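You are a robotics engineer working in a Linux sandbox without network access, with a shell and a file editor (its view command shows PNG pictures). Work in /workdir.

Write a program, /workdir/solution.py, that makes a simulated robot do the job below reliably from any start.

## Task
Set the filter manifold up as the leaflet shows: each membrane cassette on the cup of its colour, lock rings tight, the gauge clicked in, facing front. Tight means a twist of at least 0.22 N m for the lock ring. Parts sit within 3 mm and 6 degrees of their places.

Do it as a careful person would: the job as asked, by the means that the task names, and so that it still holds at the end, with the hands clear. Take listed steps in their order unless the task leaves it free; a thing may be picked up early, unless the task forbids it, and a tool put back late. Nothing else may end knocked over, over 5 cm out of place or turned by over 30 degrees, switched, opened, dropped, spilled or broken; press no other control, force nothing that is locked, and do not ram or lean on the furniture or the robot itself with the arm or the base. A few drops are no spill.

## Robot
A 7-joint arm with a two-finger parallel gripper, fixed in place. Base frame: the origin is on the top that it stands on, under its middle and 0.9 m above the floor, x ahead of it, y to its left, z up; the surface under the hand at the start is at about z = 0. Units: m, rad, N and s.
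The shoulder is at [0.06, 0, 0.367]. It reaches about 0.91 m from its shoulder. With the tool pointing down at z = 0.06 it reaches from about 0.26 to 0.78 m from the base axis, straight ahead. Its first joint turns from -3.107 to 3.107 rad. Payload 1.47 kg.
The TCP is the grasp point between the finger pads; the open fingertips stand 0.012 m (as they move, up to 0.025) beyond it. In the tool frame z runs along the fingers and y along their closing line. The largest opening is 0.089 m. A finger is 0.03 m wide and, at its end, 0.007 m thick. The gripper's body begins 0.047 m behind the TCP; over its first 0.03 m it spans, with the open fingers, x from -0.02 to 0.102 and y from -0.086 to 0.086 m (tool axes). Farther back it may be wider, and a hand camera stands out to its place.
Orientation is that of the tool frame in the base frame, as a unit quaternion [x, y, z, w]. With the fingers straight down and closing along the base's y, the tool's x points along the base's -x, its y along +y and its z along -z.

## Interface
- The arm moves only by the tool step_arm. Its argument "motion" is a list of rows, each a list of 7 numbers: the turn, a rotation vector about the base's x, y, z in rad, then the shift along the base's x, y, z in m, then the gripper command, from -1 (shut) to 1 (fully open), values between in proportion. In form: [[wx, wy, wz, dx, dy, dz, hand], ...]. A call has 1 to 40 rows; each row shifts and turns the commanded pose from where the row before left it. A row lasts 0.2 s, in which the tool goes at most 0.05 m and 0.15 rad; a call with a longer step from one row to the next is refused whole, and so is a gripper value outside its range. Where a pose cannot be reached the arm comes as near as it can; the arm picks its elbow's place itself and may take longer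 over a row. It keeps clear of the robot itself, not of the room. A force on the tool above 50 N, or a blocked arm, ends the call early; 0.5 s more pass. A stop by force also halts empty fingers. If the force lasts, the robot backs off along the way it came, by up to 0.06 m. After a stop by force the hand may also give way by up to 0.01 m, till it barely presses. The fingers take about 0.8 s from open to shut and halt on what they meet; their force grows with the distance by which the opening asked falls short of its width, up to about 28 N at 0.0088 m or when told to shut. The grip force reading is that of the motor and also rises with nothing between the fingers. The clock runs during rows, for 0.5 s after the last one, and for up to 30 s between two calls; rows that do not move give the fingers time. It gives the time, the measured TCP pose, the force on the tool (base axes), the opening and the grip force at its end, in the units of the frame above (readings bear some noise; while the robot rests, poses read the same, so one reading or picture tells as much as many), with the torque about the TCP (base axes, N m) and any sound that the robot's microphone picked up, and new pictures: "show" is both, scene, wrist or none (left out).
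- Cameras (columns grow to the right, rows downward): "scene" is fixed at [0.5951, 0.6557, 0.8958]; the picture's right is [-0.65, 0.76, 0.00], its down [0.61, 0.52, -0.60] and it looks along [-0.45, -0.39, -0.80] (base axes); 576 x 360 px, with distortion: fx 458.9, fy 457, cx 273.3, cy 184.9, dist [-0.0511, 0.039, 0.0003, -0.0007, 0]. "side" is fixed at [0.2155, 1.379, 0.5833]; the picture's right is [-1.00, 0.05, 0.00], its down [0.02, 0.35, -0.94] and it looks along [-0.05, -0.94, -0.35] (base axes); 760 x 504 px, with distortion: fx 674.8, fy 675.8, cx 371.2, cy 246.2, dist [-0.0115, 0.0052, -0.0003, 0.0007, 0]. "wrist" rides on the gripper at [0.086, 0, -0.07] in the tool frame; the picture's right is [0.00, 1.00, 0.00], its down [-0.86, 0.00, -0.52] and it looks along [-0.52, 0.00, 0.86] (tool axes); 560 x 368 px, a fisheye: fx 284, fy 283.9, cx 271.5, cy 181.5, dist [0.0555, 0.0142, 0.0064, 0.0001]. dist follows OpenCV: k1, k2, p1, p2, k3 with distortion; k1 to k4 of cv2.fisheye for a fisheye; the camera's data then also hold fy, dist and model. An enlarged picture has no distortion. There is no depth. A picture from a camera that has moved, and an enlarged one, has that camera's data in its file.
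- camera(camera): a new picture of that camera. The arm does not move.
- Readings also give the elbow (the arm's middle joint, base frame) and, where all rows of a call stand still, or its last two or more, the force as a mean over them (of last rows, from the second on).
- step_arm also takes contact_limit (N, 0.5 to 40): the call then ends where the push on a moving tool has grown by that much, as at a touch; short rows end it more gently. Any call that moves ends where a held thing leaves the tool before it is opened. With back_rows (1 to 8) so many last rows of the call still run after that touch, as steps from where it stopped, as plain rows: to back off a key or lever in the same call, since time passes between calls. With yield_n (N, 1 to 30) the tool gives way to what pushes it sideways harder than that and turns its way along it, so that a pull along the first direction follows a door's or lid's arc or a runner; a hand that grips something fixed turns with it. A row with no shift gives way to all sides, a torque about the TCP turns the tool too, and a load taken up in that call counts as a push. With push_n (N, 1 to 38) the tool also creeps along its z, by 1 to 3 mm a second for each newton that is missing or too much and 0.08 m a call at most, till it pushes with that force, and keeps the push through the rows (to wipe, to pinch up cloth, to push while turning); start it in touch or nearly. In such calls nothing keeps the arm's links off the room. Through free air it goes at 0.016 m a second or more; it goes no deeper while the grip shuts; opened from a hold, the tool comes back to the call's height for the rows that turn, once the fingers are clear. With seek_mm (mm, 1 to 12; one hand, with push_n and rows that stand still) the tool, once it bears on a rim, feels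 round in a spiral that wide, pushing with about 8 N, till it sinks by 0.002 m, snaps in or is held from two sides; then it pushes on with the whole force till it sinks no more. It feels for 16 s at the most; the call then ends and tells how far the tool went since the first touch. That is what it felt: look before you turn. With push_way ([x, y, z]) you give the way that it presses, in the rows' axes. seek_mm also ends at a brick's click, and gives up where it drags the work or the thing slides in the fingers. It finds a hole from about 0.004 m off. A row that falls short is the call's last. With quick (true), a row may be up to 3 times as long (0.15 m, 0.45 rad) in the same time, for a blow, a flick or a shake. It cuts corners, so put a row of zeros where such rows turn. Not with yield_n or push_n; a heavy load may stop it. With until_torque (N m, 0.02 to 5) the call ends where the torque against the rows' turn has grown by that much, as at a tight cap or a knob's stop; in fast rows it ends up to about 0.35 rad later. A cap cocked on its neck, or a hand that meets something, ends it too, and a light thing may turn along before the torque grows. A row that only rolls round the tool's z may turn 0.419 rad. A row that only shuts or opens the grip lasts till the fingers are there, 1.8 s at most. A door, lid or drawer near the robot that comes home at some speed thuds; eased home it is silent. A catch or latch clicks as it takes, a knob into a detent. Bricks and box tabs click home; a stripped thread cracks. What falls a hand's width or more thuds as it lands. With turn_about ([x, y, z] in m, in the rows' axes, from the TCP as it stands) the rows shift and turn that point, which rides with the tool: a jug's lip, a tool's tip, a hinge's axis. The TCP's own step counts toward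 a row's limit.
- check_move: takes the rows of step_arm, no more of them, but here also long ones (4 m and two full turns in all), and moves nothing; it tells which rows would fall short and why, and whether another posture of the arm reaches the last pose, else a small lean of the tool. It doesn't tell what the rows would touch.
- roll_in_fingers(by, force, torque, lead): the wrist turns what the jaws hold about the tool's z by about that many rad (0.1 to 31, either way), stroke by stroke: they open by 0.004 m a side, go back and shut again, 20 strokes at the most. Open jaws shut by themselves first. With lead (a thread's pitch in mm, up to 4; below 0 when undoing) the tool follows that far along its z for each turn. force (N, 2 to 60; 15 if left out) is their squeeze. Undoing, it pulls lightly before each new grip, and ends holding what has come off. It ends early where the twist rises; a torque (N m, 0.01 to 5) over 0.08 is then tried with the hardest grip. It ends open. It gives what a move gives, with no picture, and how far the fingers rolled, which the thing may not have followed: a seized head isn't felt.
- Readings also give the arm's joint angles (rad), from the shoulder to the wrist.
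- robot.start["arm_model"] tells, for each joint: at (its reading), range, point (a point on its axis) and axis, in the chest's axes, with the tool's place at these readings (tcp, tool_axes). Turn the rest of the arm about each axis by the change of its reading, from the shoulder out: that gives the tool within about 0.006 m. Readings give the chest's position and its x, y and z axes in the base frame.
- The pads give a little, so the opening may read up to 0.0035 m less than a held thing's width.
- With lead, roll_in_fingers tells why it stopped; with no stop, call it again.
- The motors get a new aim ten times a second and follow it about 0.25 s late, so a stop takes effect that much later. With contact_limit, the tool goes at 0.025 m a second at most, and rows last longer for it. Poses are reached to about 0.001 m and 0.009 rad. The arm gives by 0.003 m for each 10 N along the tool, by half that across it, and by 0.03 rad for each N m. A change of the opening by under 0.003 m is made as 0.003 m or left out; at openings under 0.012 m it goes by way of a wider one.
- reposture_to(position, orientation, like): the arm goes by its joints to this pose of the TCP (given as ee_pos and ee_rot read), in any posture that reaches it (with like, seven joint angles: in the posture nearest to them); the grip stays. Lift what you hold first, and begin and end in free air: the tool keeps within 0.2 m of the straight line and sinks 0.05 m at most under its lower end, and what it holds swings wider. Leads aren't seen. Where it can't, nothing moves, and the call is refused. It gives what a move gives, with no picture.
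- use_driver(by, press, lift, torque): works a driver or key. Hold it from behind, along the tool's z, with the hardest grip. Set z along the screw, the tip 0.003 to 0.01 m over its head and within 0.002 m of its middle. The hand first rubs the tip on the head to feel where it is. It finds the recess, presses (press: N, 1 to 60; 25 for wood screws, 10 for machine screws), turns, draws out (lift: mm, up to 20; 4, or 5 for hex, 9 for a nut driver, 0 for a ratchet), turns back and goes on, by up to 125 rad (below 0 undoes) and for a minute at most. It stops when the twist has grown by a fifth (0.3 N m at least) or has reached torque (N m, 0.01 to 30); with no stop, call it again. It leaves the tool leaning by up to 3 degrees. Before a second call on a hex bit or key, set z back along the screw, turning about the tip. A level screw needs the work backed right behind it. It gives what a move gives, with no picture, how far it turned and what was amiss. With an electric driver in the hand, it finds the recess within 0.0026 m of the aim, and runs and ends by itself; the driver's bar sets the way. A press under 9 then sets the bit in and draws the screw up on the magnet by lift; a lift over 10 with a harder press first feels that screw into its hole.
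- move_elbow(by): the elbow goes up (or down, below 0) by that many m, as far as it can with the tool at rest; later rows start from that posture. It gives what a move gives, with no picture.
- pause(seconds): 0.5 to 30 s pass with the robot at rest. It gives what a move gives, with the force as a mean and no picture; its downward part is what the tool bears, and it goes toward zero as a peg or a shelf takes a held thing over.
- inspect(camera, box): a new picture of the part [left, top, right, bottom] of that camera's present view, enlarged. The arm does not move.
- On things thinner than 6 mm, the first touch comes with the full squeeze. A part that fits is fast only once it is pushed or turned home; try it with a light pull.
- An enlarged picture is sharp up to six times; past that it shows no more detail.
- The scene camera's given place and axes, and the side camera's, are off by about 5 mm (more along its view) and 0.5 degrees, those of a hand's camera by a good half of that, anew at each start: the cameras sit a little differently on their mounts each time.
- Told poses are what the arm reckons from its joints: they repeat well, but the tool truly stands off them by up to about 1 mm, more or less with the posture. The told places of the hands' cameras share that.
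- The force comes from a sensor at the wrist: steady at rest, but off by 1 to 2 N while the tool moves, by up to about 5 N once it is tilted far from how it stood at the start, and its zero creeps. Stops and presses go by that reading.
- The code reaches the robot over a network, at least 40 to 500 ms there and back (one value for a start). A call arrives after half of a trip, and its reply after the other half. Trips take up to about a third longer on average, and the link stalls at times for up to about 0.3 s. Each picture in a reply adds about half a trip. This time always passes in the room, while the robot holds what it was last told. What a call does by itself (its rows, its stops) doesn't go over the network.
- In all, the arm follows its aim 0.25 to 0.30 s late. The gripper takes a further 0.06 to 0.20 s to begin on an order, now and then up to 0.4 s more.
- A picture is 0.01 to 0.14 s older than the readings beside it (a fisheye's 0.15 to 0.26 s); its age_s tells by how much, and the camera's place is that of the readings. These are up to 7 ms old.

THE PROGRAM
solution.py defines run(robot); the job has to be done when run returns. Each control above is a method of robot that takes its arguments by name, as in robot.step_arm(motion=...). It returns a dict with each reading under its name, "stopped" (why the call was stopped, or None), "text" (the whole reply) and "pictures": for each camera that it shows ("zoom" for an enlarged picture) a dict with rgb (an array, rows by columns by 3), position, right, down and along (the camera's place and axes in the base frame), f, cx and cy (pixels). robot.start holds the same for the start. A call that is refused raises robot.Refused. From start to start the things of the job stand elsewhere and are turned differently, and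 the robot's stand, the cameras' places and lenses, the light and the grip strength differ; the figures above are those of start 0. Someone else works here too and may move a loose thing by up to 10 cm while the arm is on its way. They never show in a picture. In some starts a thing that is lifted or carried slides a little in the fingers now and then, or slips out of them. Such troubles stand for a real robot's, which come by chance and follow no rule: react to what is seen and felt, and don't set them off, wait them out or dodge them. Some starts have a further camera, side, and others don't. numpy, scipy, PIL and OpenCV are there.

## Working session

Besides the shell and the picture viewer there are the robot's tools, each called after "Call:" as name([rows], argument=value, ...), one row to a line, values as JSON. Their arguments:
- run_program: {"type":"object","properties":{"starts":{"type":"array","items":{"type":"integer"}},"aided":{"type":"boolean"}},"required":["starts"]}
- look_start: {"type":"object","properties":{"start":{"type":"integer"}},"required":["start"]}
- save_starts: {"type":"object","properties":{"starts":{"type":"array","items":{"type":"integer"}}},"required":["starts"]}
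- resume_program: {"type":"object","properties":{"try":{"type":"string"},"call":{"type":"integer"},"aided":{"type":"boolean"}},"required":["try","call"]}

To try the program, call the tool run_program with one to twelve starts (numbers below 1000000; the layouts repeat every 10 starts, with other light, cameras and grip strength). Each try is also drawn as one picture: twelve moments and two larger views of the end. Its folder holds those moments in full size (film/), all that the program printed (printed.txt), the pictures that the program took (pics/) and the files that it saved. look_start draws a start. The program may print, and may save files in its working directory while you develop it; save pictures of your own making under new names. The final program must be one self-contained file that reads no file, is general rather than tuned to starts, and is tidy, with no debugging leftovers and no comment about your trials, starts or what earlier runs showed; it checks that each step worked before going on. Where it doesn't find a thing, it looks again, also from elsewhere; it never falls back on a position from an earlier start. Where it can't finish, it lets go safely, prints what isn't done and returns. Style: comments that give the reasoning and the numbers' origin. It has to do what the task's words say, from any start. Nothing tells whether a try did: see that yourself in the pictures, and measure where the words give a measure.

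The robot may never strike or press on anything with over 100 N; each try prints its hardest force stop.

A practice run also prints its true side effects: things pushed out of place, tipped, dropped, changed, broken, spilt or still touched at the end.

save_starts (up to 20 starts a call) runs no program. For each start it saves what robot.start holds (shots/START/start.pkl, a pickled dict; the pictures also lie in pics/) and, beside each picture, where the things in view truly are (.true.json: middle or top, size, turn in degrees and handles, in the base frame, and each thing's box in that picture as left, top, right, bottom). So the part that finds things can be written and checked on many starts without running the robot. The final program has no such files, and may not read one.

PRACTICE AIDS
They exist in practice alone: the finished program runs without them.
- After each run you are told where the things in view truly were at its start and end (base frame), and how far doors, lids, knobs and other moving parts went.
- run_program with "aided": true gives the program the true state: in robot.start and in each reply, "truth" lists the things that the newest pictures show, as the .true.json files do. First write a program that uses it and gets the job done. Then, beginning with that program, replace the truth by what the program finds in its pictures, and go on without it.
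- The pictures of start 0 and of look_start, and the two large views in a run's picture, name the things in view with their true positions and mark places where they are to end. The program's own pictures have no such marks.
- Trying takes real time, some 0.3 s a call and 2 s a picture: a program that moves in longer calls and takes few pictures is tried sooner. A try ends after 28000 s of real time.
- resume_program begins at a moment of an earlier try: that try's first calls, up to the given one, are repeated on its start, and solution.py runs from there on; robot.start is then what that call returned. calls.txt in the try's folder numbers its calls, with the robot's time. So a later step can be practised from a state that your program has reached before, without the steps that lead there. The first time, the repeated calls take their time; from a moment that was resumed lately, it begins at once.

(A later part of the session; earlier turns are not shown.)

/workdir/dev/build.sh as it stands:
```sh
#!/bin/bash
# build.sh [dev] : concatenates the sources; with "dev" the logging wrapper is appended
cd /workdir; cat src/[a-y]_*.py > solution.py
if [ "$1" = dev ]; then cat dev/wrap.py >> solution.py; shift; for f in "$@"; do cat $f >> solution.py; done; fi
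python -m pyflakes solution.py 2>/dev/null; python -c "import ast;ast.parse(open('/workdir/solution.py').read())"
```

```bash
cd /workdir && dev/build.sh && awk 'length>120' solution.py | wc -l; wc -l solution.py; python -c "import ast;ast.parse(open('solution.py').read())"; diff /tmp/solution_055.py solution.py
```

```text
0
2354 solution.py
10c10
< from dataclasses import dataclass, field
---
> from dataclasses import dataclass, field, replace
1467,1468c1467,1475
< # A part's axis passes through one of these points of the pad: mm across it, and back from its tip.
< PAD_POINTS = ((0, 0), (-9, 0), (9, 0), (0, 8), (0, 16))
---
> 
> 
> def pad_points(lean):
>     """The points of the pad through which a part's axis may pass: mm across it, and back from its tip.
> 
>     A hand that slants under the stand's plate gets only a corner of the pad down to a low part.
>     """
>     corners = [(-11, 4), (11, 4)] * bool(0.9 < abs(lean) < 1.2)
>     return [(0, 0), (-9, 0), (9, 0), (0, 8), (0, 16), *corners] if lean else [(0, 0)]
1479c1486
<             pads = np.array([(x, 0, -back) for x, back in PAD_POINTS[:1 if lean == 0 else None]]) * MM
---
>             pads = np.array([(x, 0, -back) for x, back in pad_points(lean)]) * MM
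1504a1512
>     run: float = 0.06  # how far the hover is from it
1521,1522c1529,1535
< def part_stop(part):
<     return stop_at(part.kind, part.frame, gap=FINGER_GAP, landmark=(part.kind.shape, part.frame))
---
> def part_stops(part):
>     """The ways to take a part up.  One at the edge of the stand's plate, or under it, has no room to rise;
>     unless its stem is in a hole, it may be drawn out along the fingers instead."""
>     stop = stop_at(part.kind, part.frame, gap=FINGER_GAP, landmark=(part.kind.shape, part.frame))
>     if STAND[0].distance(part.middle + 0.07 * UP) > 0.04 or part.kind.in_rack and part.frame[2, 2] > 0.9:
>         return [stop]
>     return [stop, replace(stop, rise=3 * MM, run=0.13)]
1525c1538
< def way_in(tools, rise):
---
> def way_in(tools, stop):
1527,1528c1540,1541
<     above = shifted(tools, rise * UP)
<     hover = shifted(above, -max(0.06 - rise, 0.015) * tools[..., :3, 2])
---
>     above = shifted(tools, stop.rise * UP)
>     hover = shifted(above, -max(stop.run - stop.rise, 0.015) * tools[..., :3, 2])
1560c1573
<         ways = way_in(stop.frames @ grasps[:, None], stop.rise)
---
>         ways = way_in(stop.frames @ grasps[:, None], stop)
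1896c1909,1911
<             if quality > kind.clarity and shown > 0.3 and self.vacant(kind, found, []):
---
>             # A fallen part may lie with one side in a shadow; then a very clear view makes up for a poor one.
>             plain = fallen and any(locate([view], kind, found, 0, others)[1] > 1.2 * kind.clarity for view in views)
>             if quality > (0.85 if plain else 1) * kind.clarity and shown > 0.3 and self.vacant(kind, found, []):
2047c2062
<             plan = self.planner.transfer(part, part_stop(part), goal)
---
>             plan = next(filter(None, (self.planner.transfer(part, start, goal) for start in part_stops(part))), None)
2097c2112
<             tools = way_in(frame @ self.held.grasp, stop.rise)
---
>             tools = way_in(frame @ self.held.grasp, stop)
```

Call:
run_program(starts=[480,481,482,483,484,485,486,487,488,489], aided=false)

```text
start 480: the program ran to its end; ended at 1217 s after 709 calls; force stops 0; side effects: none; picture: runs/058_start480/film.png
truly, at the start (base frame, m): filter manifold middle [0.26, 0.082, 0.038], turned -92.0 degrees; filter support middle [0.133, -0.146, 0.023], turned -107.0 degrees; blue membrane cassette middle [0.113, 0.269, 0.006], turned -69.0 degrees; filter funnel middle [0.233, 0.321, 0.038], turned -81.0 degrees; filter support middle [0.115, -0.203, 0.023], turned -107.0 degrees; yellow membrane cassette middle [0.088, 0.449, 0.006], turned -60.0 degrees; filter funnel middle [0.295, 0.318, 0.038], turned -108.0 degrees; filter support middle [0.098, -0.26, 0.023], turned -107.0 degrees; red membrane cassette middle [0.163, 0.292, 0.006], turned -80.0 degrees; filter funnel middle [0.164, 0.486, 0.038], turned -94.0 degrees; lock ring middle [0.227, -0.141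, 0.016], turned -69.0 degrees; lock ring middle [0.326, -0.179, 0.016], turned -124.0 degrees; lock ring middle [0.233, -0.27, 0.016], turned -58.0 degrees; vacuum gauge middle [0.08, -0.318, 0.04], turned -107.0 degrees; ball pot middle [0.207, 0.632, 0.018], turned -82.0 degrees
truly, at the end (base frame, m): filter manifold middle [0.259, 0.082, 0.038], turned -92.0 degrees; blue membrane cassette middle [0.261, 0.162, 0.084], turned -171.0 degrees; filter funnel middle [0.257, -0.018, 0.121], turned -142.0 degrees; yellow membrane cassette middle [0.259, 0.072, 0.084], turned -129.0 degrees; filter funnel middle [0.259, 0.072, 0.121], turned -166.0 degrees; red membrane cassette middle [0.256, -0.018, 0.084], turned -144.0 degrees; filter funnel middle [0.261, 0.161, 0.121], turned -95.0 degrees; lock ring middle [0.256, -0.018, 0.084], turned -64.0 degrees; lock ring middle [0.262, 0.162, 0.084], turned -57.0 degrees; lock ring middle [0.259, 0.072, 0.084], turned 11.0 degrees; vacuum gauge middle [0.255, -0.07, 0.074], turned -91.0 degrees; stem holder middle [0.107, -0.232, 0.01], turned -107.0 degrees; filter manifold leaflet middle [0.506, 0.166, 0.133], turned -108.0 degrees
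The manifold is set up.

start 481: the program ran to its end; ended at 2907 s after 1304 calls; force stops 0; side effects: none; picture: runs/058_start481/film.png
truly, at the start (base frame, m): filter manifold middle [0.291, 0.098, 0.038], turned -115.0 degrees; filter support middle [0.081, -0.153, 0.023], turned -60.0 degrees; blue membrane cassette middle [0.125, 0.249, 0.006], turned -86.0 degrees; filter funnel middle [0.317, 0.324, 0.038], turned -77.0 degrees; filter support middle [0.112, -0.205, 0.023], turned -60.0 degrees; yellow membrane cassette middle [0.164, 0.363, 0.006], turned -94.0 degrees; filter funnel middle [0.243, 0.39, 0.038], turned -67.0 degrees; filter support middle [0.142, -0.256, 0.023], turned -60.0 degrees; red membrane cassette middle [0.079, 0.284, 0.006], turned -56.0 degrees; filter funnel middle [0.359, 0.493, 0.038], turned -115.0 degrees; lock ring middle [0.266, -0.159, 0.016], turned -102.0 degrees; lock ring middle [0.348, -0.21, 0.016], turned -67.0 degrees; lock ring middle [0.261, -0.322, 0.016], turned -107.0 degrees; vacuum gauge middle [0.173, -0.308, 0.04], turned -60.0 degrees; filter manifold leaflet middle [0.565, 0.055, 0.133], turned -102.0 degrees
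truly, at the end (base frame, m): filter manifold middle [0.291, 0.099, 0.038], turned -114.0 degrees; filter support middle [0.249, 0.008, 0.066], turned -94.0 degrees; blue membrane cassette middle [0.324, 0.171, 0.084], turned -116.0 degrees; filter funnel middle [0.25, 0.008, 0.121], turned -130.0 degrees; filter support middle [0.287, 0.089, 0.066], turned 32.0 degrees; yellow membrane cassette middle [0.287, 0.09, 0.084], turned -157.0 degrees; filter funnel middle [0.287, 0.09, 0.121], turned -166.0 degrees; filter support middle [0.324, 0.171, 0.066], turned 96.0 degrees; red membrane cassette middle [0.249, 0.008, 0.084], turned -120.0 degrees; filter funnel middle [0.323, 0.171, 0.121], turned -136.0 degrees; lock ring middle [0.25, 0.008, 0.084], turned -134.0 degrees; lock ring middle [0.287, 0.089, 0.084], turned -74.0 degrees; lock ring middle [0.324, 0.171, 0.084], turned -62.0 degrees; vacuum gauge middle [0.228, -0.04, 0.074], turned -115.0 degrees; stem holder middle [0.127, -0.231, 0.01], turned -60.0 degrees; filter manifold leaflet middle [0.565, 0.055, 0.133], turned -102.0 degrees
support (red): the part slipped out of the fingers
support (red): the part is not seen where it was
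support (red): the part is not seen where it was
support (red): the part slipped out of the fingers
The manifold is set up.

start 482: the program ran to its end; ended at 1386 s after 762 calls; force stops 0; side effects: none; picture: runs/058_start482/film.png
truly, at the start (base frame, m): filter manifold middle [0.472, -0.157, 0.038], turned -24.0 degrees; filter support middle [0.566, -0.394, 0.023], turned -26.0 degrees; blue membrane cassette middle [0.318, 0.112, 0.006], turned -36.0 degrees; filter funnel middle [0.355, 0.039, 0.038], turned -72.0 degrees; filter support middle [0.62, -0.42, 0.023], turned -26.0 degrees; yellow membrane cassette middle [0.201, 0.027, 0.006], turned -34.0 degrees; filter funnel middle [0.302, 0.186, 0.038], turned -53.0 degrees; filter support middle [0.673, -0.447, 0.023], turned -26.0 degrees; red membrane cassette middle [0.2, -0.067, 0.006], turned -8.0 degrees; filter funnel middle [0.195, 0.191, 0.038], turned -49.0 degrees; lock ring middle [0.728, -0.179, 0.016], turned -57.0 degrees; lock ring middle [0.691, -0.264, 0.016], turned -57.0 degrees; lock ring middle [0.837, -0.268, 0.016], turned -56.0 degrees; vacuum gauge middle [0.727, -0.473, 0.04], turned -26.0 degrees; filter manifold leaflet middle [0.63, 0.102, 0.133], turned -38.0 degrees
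truly, at the end (base frame, m): filter manifold middle [0.472, -0.157, 0.038], turned -24.0 degrees; filter support middle [0.564, -0.197, 0.066], turned -19.0 degrees; blue membrane cassette middle [0.4, -0.125, 0.084], turned -162.0 degrees; filter funnel middle [0.482, -0.161, 0.121], turned -122.0 degrees; filter support middle [0.481, -0.161, 0.066], turned -20.0 degrees; yellow membrane cassette middle [0.482, -0.161, 0.084], turned 22.0 degrees; filter funnel middle [0.4, -0.125, 0.121], turned -123.0 degrees; filter support middle [0.4, -0.125, 0.066], turned 145.0 degrees; red membrane cassette middle [0.564, -0.197, 0.084], turned -111.0 degrees; filter funnel middle [0.564, -0.197, 0.121], turned -145.0 degrees; lock ring middle [0.399, -0.124, 0.084], turned -74.0 degrees; lock ring middle [0.482, -0.161, 0.084], turned -116.0 degrees; lock ring middle [0.564, -0.197, 0.084], turned 158.0 degrees; vacuum gauge middle [0.612, -0.218, 0.074], turned -24.0 degrees; filter manifold leaflet middle [0.63, 0.102, 0.133], turned -38.0 degrees; stem holder middle [0.646, -0.433, 0.01], turned -26.0 degrees
lock ring (blue): the seat is not seen where it was
lock ring (blue): the part slipped out of the fingers
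The manifold is set up.

start 483: the program ran to its end; ended at 1149 s after 654 calls; force stops 0; side effects: none; picture: runs/058_start483/film.png
truly, at the start (base frame, m): filter manifold middle [0.309, 0.091, 0.038], turned -85.0 degrees; filter support middle [0.175, -0.184, 0.023], turned -106.0 degrees; blue membrane cassette middle [0.149, 0.361, 0.006], turned -110.0 degrees; filter funnel middle [0.273, 0.3, 0.038], turned -94.0 degrees; filter support middle [0.158, -0.241, 0.023], turned -106.0 degrees; yellow membrane cassette middle [0.051, 0.405, 0.006], turned -100.0 degrees; filter funnel middle [0.373, 0.314, 0.038], turned -105.0 degrees; filter support middle [0.141, -0.299, 0.023], turned -106.0 degrees; red membrane cassette middle [0.172, 0.256, 0.006], turned -65.0 degrees; filter funnel middle [0.267, 0.452, 0.038], turned -69.0 degrees; lock ring middle [0.332, -0.139, 0.016], turned -94.0 degrees; lock ring middle [0.294, -0.222, 0.016], turned -102.0 degrees; lock ring middle [0.267, -0.333, 0.016], turned -61.0 degrees; vacuum gauge middle [0.124, -0.356, 0.04], turned -106.0 degrees
truly, at the end (base frame, m): filter manifold middle [0.309, 0.091, 0.038], turned -85.0 degrees; filter support middle [0.317, -0.009, 0.066], turned -102.0 degrees; blue membrane cassette middle [0.303, 0.171, 0.084], turned 172.0 degrees; filter funnel middle [0.318, -0.009, 0.121], turned -103.0 degrees; filter support middle [0.309, 0.081, 0.066], turned -21.0 degrees; yellow membrane cassette middle [0.31, 0.081, 0.084], turned -157.0 degrees; filter funnel middle [0.31, 0.081, 0.121], turned -114.0 degrees; filter support middle [0.302, 0.171, 0.066], turned 33.0 degrees; red membrane cassette middle [0.318, -0.009, 0.084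], turned -80.0 degrees; filter funnel middle [0.303, 0.17, 0.121], turned -151.0 degrees; lock ring middle [0.317, -0.009, 0.084], turned -124.0 degrees; lock ring middle [0.31, 0.081, 0.084], turned -20.0 degrees; lock ring middle [0.302, 0.171, 0.084], turned -87.0 degrees; vacuum gauge middle [0.321, -0.06, 0.074], turned -85.0 degrees; filter manifold leaflet middle [0.541, 0.046, 0.133], turned -76.0 degrees; stem holder middle [0.149, -0.27, 0.01], turned -107.0 degrees
The manifold is set up.

start 484: the program ran to its end; ended at 1303 s after 737 calls; force stops 0; side effects: none; picture: runs/058_start484/film.png
truly, at the start (base frame, m): filter manifold middle [0.286, 0.244, 0.038], turned -88.0 degrees; filter support middle [0.189, 0.069, 0.023], turned -94.0 degrees; blue membrane cassette middle [0.279, 0.538, 0.006], turned -94.0 degrees; filter funnel middle [0.131, 0.42, 0.038], turned -98.0 degrees; filter support middle [0.184, 0.009, 0.023], turned -94.0 degrees; yellow membrane cassette middle [0.081, 0.58, 0.006], turned -91.0 degrees; filter funnel middle [0.298, 0.456, 0.038], turned -70.0 degrees; filter support middle [0.18, -0.051, 0.023], turned -94.0 degrees; red membrane cassette middle [0.119, 0.489, 0.006], turned -97.0 degrees; filter funnel middle [0.388, 0.608, 0.038], turned -115.0 degrees; lock ring middle [0.3, 0.018, 0.016], turned -91.0 degrees; lock ring middle [0.305, -0.051, 0.016], turned -92.0 degrees; lock ring middle [0.39, -0.093, 0.016], turned -78.0 degrees; vacuum gauge middle [0.176, -0.111, 0.04], turned -94.0 degrees; filter manifold leaflet middle [0.502, 0.203, 0.133], turned -99.0 degrees
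truly, at the end (base frame, m): filter manifold middle [0.286, 0.244, 0.038], turned -88.0 degrees; filter support middle [0.283, 0.323, 0.066], turned 28.0 degrees; blue membrane cassette middle [0.283, 0.323, 0.084], turned -113.0 degrees; filter funnel middle [0.29, 0.144, 0.121], turned -121.0 degrees; yellow membrane cassette middle [0.286, 0.234, 0.084], turned -178.0 degrees; filter funnel middle [0.286, 0.234, 0.121], turned -136.0 degrees; red membrane cassette middle [0.29, 0.144, 0.084], turned -115.0 degrees; filter funnel middle [0.283, 0.323, 0.121], turned -95.0 degrees; lock ring middle [0.289, 0.144, 0.084], turned -138.0 degrees; lock ring middle [0.286, 0.234, 0.084], turned -175.0 degrees; lock ring middle [0.283, 0.324, 0.084], turned -19.0 degrees; vacuum gauge middle [0.291, 0.092, 0.074], turned -88.0 degrees; filter manifold leaflet middle [0.502, 0.203, 0.133], turned -99.0 degrees; stem holder middle [0.181, -0.021, 0.01], turned -94.0 degrees
support (yellow): the part can't be brought to its seat as it is held
The manifold is set up.

start 485: the program ran to its end; ended at 1176 s after 687 calls; force stops 0; side effects: none; picture: runs/058_start485/film.png
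truly, at the start (base frame, m): filter manifold middle [0.313, 0.261, 0.038], turned -87.0 degrees; filter support middle [0.2, 0.154, 0.023], turned -93.0 degrees; blue membrane cassette middle [0.078, 0.515, 0.006], turned -56.0 degrees; filter funnel middle [0.267, 0.519, 0.038], turned -119.0 degrees; filter support middle [0.198, 0.094, 0.023], turned -93.0 degrees; yellow membrane cassette middle [0.122, 0.612, 0.006], turned -114.0 degrees; filter funnel middle [0.236, 0.589, 0.038], turned -51.0 degrees; filter support middle [0.195, 0.034, 0.023], turned -93.0 degrees; red membrane cassette middle [0.14, 0.44, 0.006], turned -88.0 degrees; filter funnel middle [0.297, 0.674, 0.038], turned -66.0 degrees; lock ring middle [0.359, 0.027, 0.016], turned -84.0 degrees; lock ring middle [0.312, -0.052, 0.016], turned -109.0 degrees; lock ring middle [0.184, -0.177, 0.016], turned -94.0 degrees; vacuum gauge middle [0.192, -0.026, 0.04], turned -93.0 degrees
truly, at the end (base frame, m): filter manifold middle [0.313, 0.26, 0.038], turned -87.0 degrees; filter support middle [0.308, 0.34, 0.066], turned 31.0 degrees; blue membrane cassette middle [0.308, 0.34, 0.084], turned -105.0 degrees; filter funnel middle [0.319, 0.16, 0.121], turned -118.0 degrees; filter support middle [0.313, 0.25, 0.066], turned 15.0 degrees; yellow membrane cassette middle [0.314, 0.25, 0.084], turned -180.0 degrees; filter funnel middle [0.314, 0.249, 0.121], turned -75.0 degrees; filter support middle [0.319, 0.16, 0.066], turned 17.0 degrees; red membrane cassette middle [0.318, 0.16, 0.084], turned -1.0 degrees; filter funnel middle [0.308, 0.34, 0.121], turned -3.0 degrees; lock ring middle [0.309, 0.34, 0.084], turned -85.0 degrees; lock ring middle [0.314, 0.25, 0.084], turned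 -124.0 degrees; lock ring middle [0.318, 0.16, 0.084], turned -38.0 degrees; vacuum gauge middle [0.321, 0.108, 0.074], turned -87.0 degrees; filter manifold leaflet middle [0.551, 0.237, 0.133], turned -93.0 degrees; stem holder middle [0.196, 0.064, 0.01], turned -93.0 degrees
The manifold is set up.

start 486: the program ran to its end; ended at 1602 s after 730 calls; force stops 0; side effects: none; picture: runs/058_start486/film.png
truly, at the start (base frame, m): filter manifold middle [0.232, 0.087, 0.038], turned -97.0 degrees; filter support middle [0.108, -0.162, 0.023], turned -114.0 degrees; blue membrane cassette middle [0.196, 0.379, 0.006], turned -78.0 degrees; filter funnel middle [0.243, 0.307, 0.038], turned -98.0 degrees; filter support middle [0.084, -0.217, 0.023], turned -114.0 degrees; yellow membrane cassette middle [0.256, 0.434, 0.006], turned -104.0 degrees; filter funnel middle [0.361, 0.415, 0.038], turned -92.0 degrees; filter support middle [0.06, -0.272, 0.023], turned -114.0 degrees; red membrane cassette middle [0.097, 0.258, 0.006], turned -119.0 degrees; filter funnel middle [0.226, 0.501, 0.038], turned -79.0 degrees; lock ring middle [0.376, -0.169, 0.016], turned -65.0 degrees; lock ring middle [0.214, -0.18, 0.016], turned -74.0 degrees; lock ring middle [0.223, -0.315, 0.016], turned -99.0 degrees; vacuum gauge middle [0.036, -0.327, 0.04], turned -114.0 degrees; ball pot middle [0.207, 0.632, 0.018], turned -82.0 degrees; lock nut middle [0.31, 0.68, 0.011], turned -90.0 degrees
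truly, at the end (base frame, m): filter manifold middle [0.231, 0.087, 0.038], turned -97.0 degrees; blue membrane cassette middle [0.242, 0.166, 0.084], turned -95.0 degrees; filter funnel middle [0.218, -0.012, 0.121], turned 105.0 degrees; filter support middle [0.23, 0.076, 0.066], turned -2.0 degrees; yellow membrane cassette middle [0.23, 0.077, 0.084], turned -176.0 degrees; filter funnel middle [0.23, 0.077, 0.121], turned -5.0 degrees; filter support middle [0.242, 0.166, 0.066], turned 73.0 degrees; red membrane cassette middle [0.218, -0.013, 0.084], turned 58.0 degrees; filter funnel middle [0.242, 0.166, 0.121], turned -131.0 degrees; lock ring middle [0.242, 0.166, 0.084], turned -83.0 degrees; lock ring middle [0.218, -0.012, 0.084], turned -72.0 degrees; lock ring middle [0.23, 0.077, 0.084], turned -126.0 degrees; vacuum gauge middle [0.212, -0.064, 0.074], turned -97.0 degrees; filter manifold leaflet middle [0.482, 0.125, 0.133], turned -76.0 degrees; stem holder middle [0.072, -0.244, 0.01], turned -114.0 degrees
The manifold is set up.

start 487: the program ran to its end; ended at 1254 s after 694 calls; force stops 0; side effects: none; picture: runs/058_start487/film.png
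truly, at the start (base frame, m): filter manifold middle [0.312, -0.05, 0.038], turned -87.0 degrees; filter support middle [0.123, -0.185, 0.023], turned -88.0 degrees; blue membrane cassette middle [0.121, 0.26, 0.006], turned -122.0 degrees; filter funnel middle [0.292, 0.157, 0.038], turned -104.0 degrees; filter support middle [0.126, -0.245, 0.023], turned -88.0 degrees; yellow membrane cassette middle [0.115, 0.352, 0.006], turned -114.0 degrees; filter funnel middle [0.241, 0.289, 0.038], turned -73.0 degrees; filter support middle [0.128, -0.305, 0.023], turned -88.0 degrees; red membrane cassette middle [0.207, 0.152, 0.006], turned -63.0 degrees; filter funnel middle [0.349, 0.302, 0.038], turned -54.0 degrees; lock ring middle [0.207, -0.198, 0.016], turned -88.0 degrees; lock ring middle [0.315, -0.332, 0.016], turned -122.0 degrees; lock ring middle [0.372, -0.451, 0.016], turned -84.0 degrees; vacuum gauge middle [0.131, -0.365, 0.04], turned -88.0 degrees; filter manifold leaflet middle [0.481, -0.061, 0.133], turned -90.0 degrees
truly, at the end (base frame, m): filter manifold middle [0.312, -0.05, 0.038], turned -87.0 degrees; filter support middle [0.317, -0.15, 0.066], turned -69.0 degrees; blue membrane cassette middle [0.308, 0.031, 0.084], turned 158.0 degrees; filter funnel middle [0.317, -0.149, 0.121], turned 124.0 degrees; filter support middle [0.312, -0.059, 0.066], turned -24.0 degrees; yellow membrane cassette middle [0.312, -0.059, 0.084], turned -135.0 degrees; filter funnel middle [0.313, -0.059, 0.121], turned -130.0 degrees; filter support middle [0.308, 0.031, 0.066], turned 51.0 degrees; red membrane cassette middle [0.316, -0.149, 0.084], turned -143.0 degrees; filter funnel middle [0.308, 0.031, 0.121], turned -82.0 degrees;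 lock ring middle [0.316, -0.15, 0.084], turned -93.0 degrees; lock ring middle [0.312, -0.06, 0.084], turned -154.0 degrees; lock ring middle [0.308, 0.03, 0.084], turned -29.0 degrees; vacuum gauge middle [0.319, -0.202, 0.074], turned -88.0 degrees; filter manifold leaflet middle [0.481, -0.061, 0.133], turned -90.0 degrees; stem holder middle [0.127, -0.275, 0.01], turned -88.0 degrees
The manifold is set up.

start 488: the program ran to its end; ended at 1142 s after 688 calls; force stops 0; side effects: none; picture: runs/058_start488/film.png
truly, at the start (base frame, m): filter manifold middle [0.224, -0.21, 0.038], turned -109.0 degrees; filter support middle [0.148, -0.435, 0.023], turned -75.0 degrees; blue membrane cassette middle [0.173, 0.053, 0.006], turned -54.0 degrees; filter funnel middle [0.369, 0.007, 0.038], turned -103.0 degrees; filter support middle [0.164, -0.493, 0.023], turned -75.0 degrees; yellow membrane cassette middle [0.31, 0.105, 0.006], turned -52.0 degrees; filter funnel middle [0.236, 0.089, 0.038], turned -91.0 degrees; filter support middle [0.18, -0.55, 0.023], turned -75.0 degrees; red membrane cassette middle [0.292, 0.028, 0.006], turned -90.0 degrees; filter funnel middle [0.384, 0.166, 0.038], turned -105.0 degrees; lock ring middle [0.383, -0.433, 0.016], turned -79.0 degrees; lock ring middle [0.298, -0.509, 0.016], turned -113.0 degrees; lock ring middle [0.369, -0.654, 0.016], turned -101.0 degrees; vacuum gauge middle [0.196, -0.608, 0.04], turned -75.0 degrees; filter manifold leaflet middle [0.569, -0.326, 0.133], turned -102.0 degrees; stem holder middle [0.172, -0.522, 0.01], turned -75.0 degrees
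truly, at the end (base frame, m): filter manifold middle [0.224, -0.209, 0.038], turned -109.0 degrees; filter support middle [0.191, -0.304, 0.066], turned -79.0 degrees; blue membrane cassette middle [0.25, -0.133, 0.084], turned -113.0 degrees; filter funnel middle [0.22, -0.218, 0.121], turned -119.0 degrees; filter support middle [0.22, -0.219, 0.066], turned -48.0 degrees; yellow membrane cassette middle [0.22, -0.218, 0.084], turned 148.0 degrees; filter funnel middle [0.191, -0.303, 0.121], turned 163.0 degrees; filter support middle [0.25, -0.133, 0.066], turned -34.0 degrees; red membrane cassette middle [0.191, -0.304, 0.084], turned -174.0 degrees; filter funnel middle [0.25, -0.133, 0.121], turned 174.0 degrees; lock ring middle [0.192, -0.304, 0.084], turned -117.0 degrees; lock ring middle [0.221, -0.219, 0.084], turned -16.0 degrees; lock ring middle [0.25, -0.133, 0.084], turned 159.0 degrees; vacuum gauge middle [0.175, -0.353, 0.074], turned -109.0 degrees; stem holder middle [0.172, -0.521, 0.01], turned -75.0 degrees
The manifold is set up.

start 489: the program ran to its end; ended at 1470 s after 905 calls; force stops 0; side effects: none; picture: runs/058_start489/film.png
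truly, at the start (base frame, m): filter manifold middle [0.216, 0.286, 0.038], turned -109.0 degrees; filter support middle [0.169, 0.018, 0.023], turned -87.0 degrees; blue membrane cassette middle [0.238, 0.593, 0.006], turned -102.0 degrees; filter funnel middle [0.388, 0.511, 0.038], turned -109.0 degrees; filter support middle [0.172, -0.042, 0.023], turned -87.0 degrees; yellow membrane cassette middle [0.089, 0.51, 0.006], turned -58.0 degrees; filter funnel middle [0.355, 0.608, 0.038], turned -115.0 degrees; filter support middle [0.176, -0.102, 0.023], turned -87.0 degrees; red membrane cassette middle [0.198, 0.533, 0.006], turned -104.0 degrees; filter funnel middle [0.303, 0.543, 0.038], turned -57.0 degrees; lock ring middle [0.344, 0.027, 0.016], turned -81.0 degrees; lock ring middle [0.422, 0.012, 0.016], turned -109.0 degrees; lock ring middle [0.274, -0.168, 0.016], turned -121.0 degrees; vacuum gauge middle [0.179, -0.162, 0.04], turned -87.0 degrees; filter manifold leaflet middle [0.586, 0.287, 0.133], turned -102.0 degrees; stem holder middle [0.174, -0.072, 0.01], turned -87.0 degrees
truly, at the end (base frame, m): filter manifold middle [0.217, 0.285, 0.038], turned -109.0 degrees; filter support middle [0.184, 0.191, 0.066], turned -46.0 degrees; blue membrane cassette middle [0.243, 0.361, 0.084], turned -176.0 degrees; filter funnel middle [0.214, 0.275, 0.121], turned -80.0 degrees; filter support middle [0.214, 0.275, 0.066], turned -136.0 degrees; yellow membrane cassette middle [0.214, 0.275, 0.084], turned -84.0 degrees; filter funnel middle [0.243, 0.36, 0.121], turned -118.0 degrees; filter support middle [0.243, 0.36, 0.066], turned -90.0 degrees; red membrane cassette middle [0.184, 0.191, 0.084], turned -131.0 degrees; filter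 funnel middle [0.184, 0.191, 0.121], turned -137.0 degrees; lock ring middle [0.213, 0.276, 0.084], turned -72.0 degrees; lock ring middle [0.243, 0.361, 0.084], turned -104.0 degrees; lock ring middle [0.184, 0.191, 0.084], turned -87.0 degrees; vacuum gauge middle [0.451, -0.17, 0.032], turned 44.0 degrees; stem holder middle [0.175, -0.073, 0.01], turned -87.0 degrees; lab balance cord middle [0.859, -0.052, 0.106]
gauge (port): the part can't be brought to its seat as it is held
gauge (port): the part can't be brought to its seat as it is held
gauge (port): the part can't be brought to its seat as it is held
gauge (port): the part can't be brought to its seat as it is held
gauge (port): the part can't be brought to its seat as it is held
gauge (port): the part can't be brought to its seat as it is held
gauge (port): the part can't be brought to its seat as it is held
gauge (port): the part can't be brought to its seat as it is held
gauge (port): the part can't be brought to its seat as it is held
gauge (port): the part can't be brought to its seat as it is held
gauge (port): the part can't be brought to its seat as it is held
Stopped: too many troubles in a row.  Not done: gauge (port).
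```

```bash
cd /workdir; cmp solution.py runs/058_start489/solution.py && echo same; grep -n "can't be brought" -B32 -A14 solution.py | sed -n 1,110p; tail -n 215 runs/058_start489/calls.txt | cut -c1-170 | head -n 50
```

```text
same
2143-        self.let_go()
2144-        self.way_out = [here]
2145-        self.go_out()
2146-
2147-    def fetch(self, kind, seat):
2148-        """Get a part for this seat into the hand, putting it down and taking it anew if no one grasp will do.
2149-
2150-        The outermost go first, which makes room for those beside the stand.
2151-        """
2152-        goal = seat_stop(kind, seat)
2153-        for _ in range(4):
2154-            parts = [p for p in self.bench.loose if p.kind is kind and (kind is not CASSETTE or p.shade == seat.name)]
2155-            if not parts:
2156-                raise Failed("the part has not been found")
2157-            parts.sort(key=lambda part: (part.frame[2, 3] < 0.04, -np.linalg.norm(part.middle - SHOULDER)))
2158-            if any(self.pick(part, goal) for part in parts):
2159-                return
2160-            ways = ((part, stop) for part in parts for stop in self.planner.parkings(part))
2161-            stop = next((stop for part, stop in ways if self.pick(part, stop)), None)
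2162-            if not stop:
2163-                self.bench.loose.remove(parts[-1])  # it may be no part at all, or lie otherwise than it seemed
2164-                self.scout.search(parts[-1].middle)
2165-            if not stop or not self.park([stop, *self.planner.parkings(self.held.part)]):
2166-                break
2167-        raise Failed("no grasp was found that brings the part to its seat")
2168-
2169-    def insert(self, seat):
2170-        """Lower the held part onto its seat and let go."""
2171-        kind = self.held.part.kind
2172-        for _ in range(3):
2173-            way = self.bring(seat_stop(kind, seat))
2174-            if not way:
2175:                raise Failed("the part can't be brought to its seat as it is held")
2176-            tools, unloaded, self.arm.heard = way[0], self.arm.force, ""
2177-            tools[-1, 2, 3] -= 1.2 * MM  # to be sure of reaching the seat despite the errors in height
2178-            if self.go_in(tools, 3 * MM) > 1.7 * MM and self.planner.untried(tools[-1]):
2179-                # It may stand on a chamfer, which guides it under a firmer push.
2180-                self.arm.move(shifted(tools[-1], -2 * MM * UP), step=2 * MM, contact_limit=2 * TOUCH)
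2181-            if self.arm.tool[2, 3] - tools[-1, 2, 3] < 4.2 * MM:
2182-                if kind is GAUGE:
2183-                    self.press(unloaded)
2184-                    seat.fast = "snap" in self.arm.heard
2185-                self.ease()
2186-                self.let_go()
2187-                return self.go_out()
2188-            self.go_out()
2189-        raise Failed("the part would not go onto its seat")
686 1187.5 s pause
687 1187.6 s inspect
688 1187.9 s check_move
689 1190.1 s step_arm
690 1192.0 s step_arm
691 1193.3 s step_arm
692 1194.5 s step_arm
693 1196.2 s step_arm
694 1199.7 s step_arm
695 1200.6 s reposture_to
696 1201.7 s pause
697 1201.8 s inspect
698 1202.2 s check_move
699 1204.6 s step_arm
700 1206.2 s step_arm
701 1207.5 s step_arm
702 1208.9 s step_arm
703 1210.6 s step_arm
704 1211.7 s pause
705 1211.8 s inspect
706 1212.5 s check_move
707 1213.3 s step_arm
708 1214.4 s pause
709 1214.5 s inspect
710 1214.9 s check_move
711 1217.1 s step_arm
712 1219.0 s step_arm
713 1220.5 s step_arm
714 1221.8 s step_arm
715 1223.6 s step_arm
716 1227.2 s step_arm
717 1228.1 s reposture_to
718 1229.2 s pause
719 1229.3 s inspect
720 1229.7 s check_move
721 1232.2 s step_arm
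722 1234.1 s step_arm
723 1235.3 s step_arm
724 1237.0 s step_arm
725 1238.6 s step_arm
726 1239.7 s pause
727 1239.8 s inspect
728 1240.4 s check_move
729 1241.2 s step_arm
730 1242.3 s pause
731 1242.4 s inspect
732 1242.8 s check_move
733 1245.0 s step_arm
734 1246.8 s step_arm
735 1248.1 s step_arm
```

View /workdir/runs/058_start489/film.png

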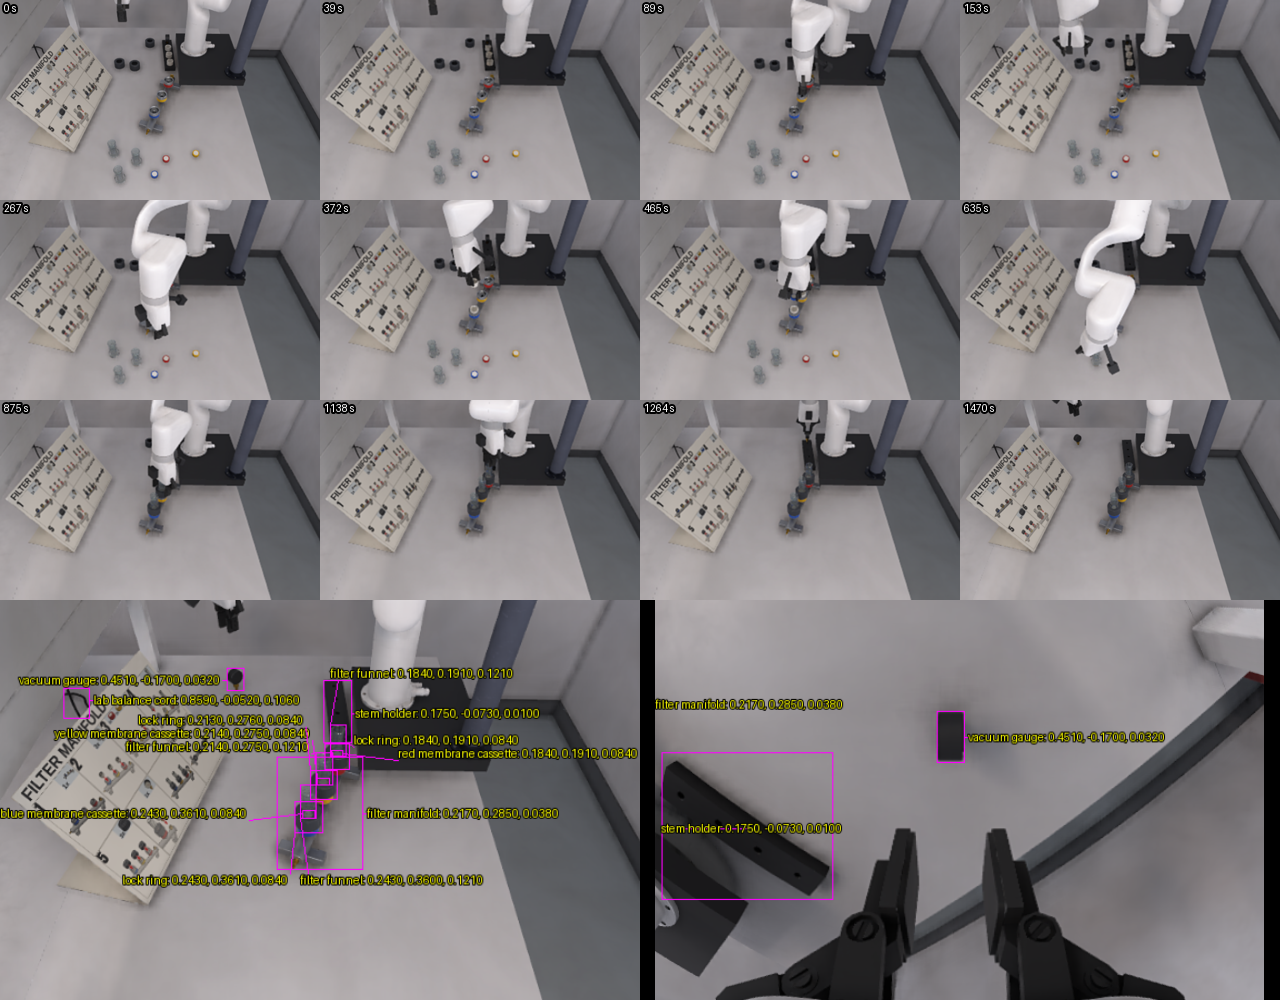

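```bash
cd /workdir; sed -n 1466,1500p solution.py; sed -n 1544,1640p solution.py; sed -n 2056,2125p solution.py; grep -n "^GAUGE" -A6 solution.py; ls runs/058_start489 runs/058_start489/pics | tail -n 12
```

```text
HOVER = 0.075  # from a lock ring, this lifts the fingertips 9 mm clear of its funnel


def pad_points(lean):
    """The points of the pad through which a part's axis may pass: mm across it, and back from its tip.

    A hand that slants under the stand's plate gets only a corner of the pad down to a low part.
    """
    corners = [(-11, 4), (11, 4)] * bool(0.9 < abs(lean) < 1.2)
    return [(0, 0), (-9, 0), (9, 0), (0, 8), (0, 16), *corners] if lean else [(0, 0)]


@cache
def grasp_groups(kind):
    """For each hold and lean, the grasps that are firm and leave the palm clear: (hold, grasps, costs)."""
    groups = []
    for hold in kind.holds:
        width = hold.width * MM
        axis = np.arange(*hold.band, 0.5)[:, None] * MM * UP
        for lean in np.radians(range(-150, 151, 15)):
            pads = np.array([(x, 0, -back) for x, back in pad_points(lean)]) * MM
            pads += fingertip(width) * UP
            step = max(1, np.ptp(hold.band) // 20) * (1 if lean == 0 else 2)
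            heights = np.arange(hold.band[0] - 4, hold.band[1], step) * MM
            axes = turn(2, hold.spin) @ turn(1, np.pi + lean)
            grasps = pose(axes, (heights[:, None, None] * UP - pads @ axes.T).reshape(-1, 3))
            x, _, z = np.moveaxis(carry(np.linalg.inv(grasps), axis) - fingertip(width) * UP, -1, 0)
            touch = (np.abs(x) < PAD_HALF_WIDTH - MM) & (z < 0) & (z > 2 * MM - PAD_LENGTH)
            length = touch.sum(1) * 0.5 * MM
            centre = (touch @ axis[:, 2]) / np.maximum(touch.sum(1), 1)
            costs = 1.3 * abs(lean) + 6 * MM / (length + MM) + 8 * np.abs(centre - kind.middle[2])
            costs += 15 * np.abs(np.sum(touch * x, 1)) / np.maximum(touch.sum(1), 1)
            if kind is GAUGE:  # its head hides its stem from a camera that is under 0.5 rad off its axis
                costs += 2 * np.maximum(0.85 - angle_between((grasps @ CAMERA_ON_TOOL)[:, :3, 3], UP), 0)
            palm = hand_gap(grasps, hand_balls(width + 2 * FINGER_GAP), kind.bulk)


@dataclass(eq=False)
class Leg:
    """The way in to a stop: the tool's poses, the posture at the first of them, and the part's pose at the last."""
    cost: float
    tools: np.ndarray
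    joints: np.ndarray
    frame: np.ndarray


def unhandy(places):
    """The arm has the most ways to reach a place 0.45 m from its column; how far some places are off that."""
    return np.abs(np.linalg.norm(places[..., :2] - SHOULDER[:2], axis=-1) - 0.45)


class Planner:
    def __init__(self, arm, eye, bench):
        self.arm, self.eye, self.bench = arm, eye, bench
        self.refused = []  # tool poses that the robot would not go to, or that did not serve

    def untried(self, tools):
        """Which tool poses differ from all the refused ones, by 4 degrees or 20 mm."""
        differences = np.abs(tools[..., None, :, :] - np.reshape(self.refused, (-1, 4, 4)))
        return (differences > [0.07, 0.07, 0.07, 0.02]).any((-1, -2)).all(-1)

    def hand_costs(self, part, hold, grasps, stop, slack=0.0):
        """The ways in for all grasps and all the stop's poses, and what each costs in nearness to other things."""
        solids, balls = self.bench.solids(part), hand_balls(hold.width * MM + 2 * stop.gap)
        ways = way_in(stop.frames @ grasps[:, None], stop)
        # What the part stands on, or has rolled against, is bound to be close.
        foot = stop.frames[0, :3, 3]
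        under = [solid for solid in solids if solid is BENCH or solid.distance(foot) < 0.03 and solid not in STAND]
        shut = hand_balls(hold.width * MM)  # the tips stand further out once they have closed
        free = hand_gap(ways[:, :, 3], np.r_[balls, shut[shut[:, 3] == 0]], under) > -slack
        free[free] = self.untried(ways[free][:, 3]) & (hand_gap(ways[free][:, :3], balls, under) > -slack).all(1)
        room = hand_gap(ways[free], balls, [solid for solid in solids if solid not in under]).min(1)
        carried = (ways @ np.linalg.inv(grasps)[:, None, None])[free][:, :2]
        room = np.minimum(room, hand_gap(carried, as_balls(part.kind.corners), solids).min(1) + 6 * MM)
        costs = np.full(free.shape, np.inf)
        costs[free] = 1.5 * crowding(room, 0.012)
        return ways, costs

    def best_leg(self, part, hold, ways, costs, stop):
        """The best of the ways in for one grasp, counting the arm's posture and the camera's view."""
        opening, best = hold.width * MM + 2 * stop.gap, Leg(np.inf, None, None, None)
        free = np.flatnonzero(np.isfinite(costs))
        rough = costs[free] + rough_postures(ways[free][:, ::3], self.arm.joints)[1].min(-1).max(-1)
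        for i, estimate in sorted(zip(free, rough), key=lambda item: item[1])[:10]:
            if estimate >= best.cost:
                break
            cost, joints = posture_path(ways[i], hand_balls(opening), self.bench.solids(part), self.arm.joints)
            if np.isfinite(cost) and stop.landmark:
                others = self.bench.shapes(stop.frames[0, :3, 3], stop.landmark[1])
                share = self.eye.view_from(ways[i, 0], opening).outline(*stop.landmark, 5 * MM, others)[2]
                cost += 3 * max(0.8 - share, 0)
            if cost + costs[i] < best.cost:
                best = Leg(cost + costs[i], ways[i], joints[0], stop.frames[i])
        return best

    def leg(self, part, hold, grasp, stop):
        """The way to put a held part down at a stop, or None.  It may have slid, so the tips may just touch there."""
        ways, costs = self.hand_costs(part, hold, grasp[None], stop, slack=3.5 * MM)
        leg = self.best_leg(part, hold, ways[0], costs[0], stop) if np.isfinite(costs).any() else None
        return leg if leg and np.isfinite(leg.cost) else None

    def transfer(self, part, start, goal):
        """The best grasp that serves at both stops, as (hold, grasp, leg at the start), or None."""
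        best, least = None, np.inf
        for hold, grasps, costs in grasp_groups(part.kind):
            if least < costs.min() + 1.0:  # two legs cost about 1 at the best
                break
            ends = []
            for stop in (start, goal):
                ends.append(self.hand_costs(part, hold, grasps, stop))
                free = np.isfinite(ends[-1][1]).any(1)
                ends, grasps, costs = [(ways[free], more[free]) for ways, more in ends], grasps[free], costs[free]
            # A higher grasp often clears more turns of the hand, and so more postures of the arm.
            barred = sum(np.isinf(more).mean(1) for _, more in ends)
            promise = costs + barred + sum(more.min(1) for _, more in ends)
            for i in dict.fromkeys([*np.argsort(promise)[:1], *np.argsort(barred + 0.01 * costs)[:1]]):
                first = self.best_leg(part, hold, ends[0][0][i], ends[0][1][i], start)
                if costs[i] + first.cost < least:
                    total = costs[i] + first.cost + self.best_leg(part, hold, ends[1][0][i], ends[1][1][i], goal).cost
                    if total < least:
                        best, least = (hold, grasps[i], first), total
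        return best

    def spots(self, part):
        """Up to three spots of bare bench for a part: roomy, handy for the arm, and near where it was."""
        bench, spots = self.bench, []
        bare = bench.bare[:, :3]
        room = np.min([bench.bare[:, 3]] + [solid.distance(bare + 0.07 * UP) for solid in bench.solids(part)
                                            if solid is not BENCH], 0)
        room = np.min([room] + [solid.distance(bare) for solid in bench.things(part)], 0)
        merit = np.minimum(room, 0.14) - 0.25 * unhandy(bare) - 0.08 * np.linalg.norm(bare - part.middle, axis=1)
        for i in np.argsort(-merit):
        if quality > 0.5 * kind.clarity:
            self.held.grasp = np.linalg.inv(frame) @ view.tool

    def pick(self, part, goal):
        """Take a part in a grasp that also serves at the goal; False if there is no such grasp."""
        for _ in range(8):
            plan = next(filter(None, (self.planner.transfer(part, start, goal) for start in part_stops(part))), None)
            if not plan:
                return False
            hold, grasp, leg = plan
            self.arm.grip(hold.width * MM + 2 * FINGER_GAP)
            if not self.travel(leg.joints, leg.tools[-1]):
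                continue
            change = self.measure_part(part)
            if change is None:
                self.planner.refused.append(leg.tools[-1])
                self.bench.loose.remove(part)
                raise Failed("the part is not seen where it was")
            tools = change @ leg.tools
            if np.abs(tools - leg.tools)[-1, :3, 3].max() > 3 * MM:
                continue
            if not self.arm.reaches(tools[2:]):
                self.planner.refused.append(leg.tools[-1])
                continue
            self.bench.loose.remove(part)
            if self.go_in(tools) > 2 * MM:
                self.planner.refused.append(leg.tools[-1])
                raise Failed("the fingers met something on the way to the part")
            self.squeeze(hold)
            self.held, self.arm.holding = Held(part, hold, grasp), self.arm.width
            self.go_out()
            self.measure_grasp()
            return True
        raise Failed("the part could not be reached")

    def bring(self, stop):
        """Carry the held part over a stop; returns the way in and the part's pose there, or None if there is no way."""
        unseen = 0
        for _ in range(8):
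            leg = self.planner.leg(self.held.part, self.held.hold, self.held.grasp, stop)
            if not leg:
                break
            if not self.travel(leg.joints, leg.tools[-1]):
                continue
            self.measure_grasp()
            frame = leg.frame
            if stop.seat:
                in_hand = (self.held.part.kind.shape, self.arm.tool @ np.linalg.inv(self.held.grasp))
                if not self.scout.measure_seat(stop.seat, in_hand):
                    self.planner.refused += list(frame @ SPINS[[-2, -1, 0, 1, 2]] @ self.held.grasp)
                    unseen += 1
                    if unseen < 2:  # it may show better from another side
                        continue
                    raise Failed("the seat is not seen where it was")
                stop = seat_stop(self.held.part.kind, stop.seat)
                frame = pose(frame[:3, :3], stop.frames[0, :3, 3])
            tools = way_in(frame @ self.held.grasp, stop)
            if np.abs((tools - leg.tools)[-1] * [1, 1, 1, 20]).max() > 0.07:  # 4 degrees or 3.5 mm: plan anew
                continue
            if self.arm.reaches(tools[2:]):
                return tools, frame
            self.planner.refused.append(leg.tools[-1])
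        return None

    def park(self, stops):
        """Put the held part down at the first of some stops that takes it; False if none does."""
        for stop in stops:
            way = self.bring(stop)
            if way and self.go_in(way[0]) < 4 * MM:
                if stop.steady:
805:GAUGE_SECTION = [(0, 0), (19, 0), (20, 1), (20, 19), (19, 20), (0, 20)]
806:GAUGE_SHAPE = [Lathe([(0, 0), (4, 0), (4, 12), (8, 12), (8, 24), (0, 24)],
807-                     [(4, 1), (8, 12.2)], [(4, 1, 12), (7.9, 12, 23)]),
808-               Lathe(GAUGE_SECTION, [(19.05, 0), (20, 19.05), (18, 20.25)], [(20, 1, 19)],
809-                     pose(turn(0, np.pi / 2), [0, 10 * MM, 43 * MM]))]
810-# Held by its faces, its rims run along the pads' own edges and tell nothing.
811:GAUGE_EDGE_ON = [GAUGE_SHAPE[0], Lathe(GAUGE_SECTION, [], [(20, 1, 19)], GAUGE_SHAPE[1].frame)]
812-CUP_SHAPE = [Lathe([(0, 47), (21, 47), (21, 75), (18, 75), (16.5, 73.3), (16.5, 62.7), (7, 62.7), (5.6, 61), (0, 61)],
813-                   [(21.1, 74.5), (18, 74.9), (16.5, 73.3), (6.95, 62.85), (5.5, 61.2), (21.2, 61.2), (21.2, 47.4)],
814-                   [(21.2, 48, 74)])]
815-PORT_SHAPE = [Lathe([(4.2, 38), (9, 38), (9, 54), (5.7, 54), (4.2, 52.5)],
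816-                    [(9, 53.5), (5.6, 54), (4.4, 52.6)], [(9, 42, 53)])]
817-YAWS = np.radians(range(0, 360, 15))
--
910:GAUGE = Kind("gauge", GAUGE_SHAPE, drums((4, 0, 12), (8, 12, 24)) + drums((20, 0, 20), frame=GAUGE_SHAPE[1].frame),
911-             [(8.1, 18)], ("dark", "grey", "yellow", "red"),
912-             tuple(Hold(*((40, (37, 49)) if k % 2 else (20, (26, 60))), k * np.pi / 2) for k in range(4)),
913-             (turn(0, np.pi / 2), *leans(112)), seat=42, release=42, entry=54, clarity=0.48, in_rack=8)
914-ORDER = (SUPPORT, CASSETTE, FUNNEL, RING, GAUGE)  # the leaflet's steps
915-MANIFOLD_BULK = [box(pose(), np.array(low) * MM, np.array(high) * MM) for low, high in (
916-    ((-155, -16, 0), (155, 16, 44)), ((-175, -5, 20), (-155, 5, 38)),
906_zoom.json
906_zoom.png
915_zoom.json
915_zoom.png
919_zoom.json
919_zoom.png
929_zoom.json
929_zoom.png
937_zoom.json
937_zoom.png
951_zoom.json
951_zoom.png
```

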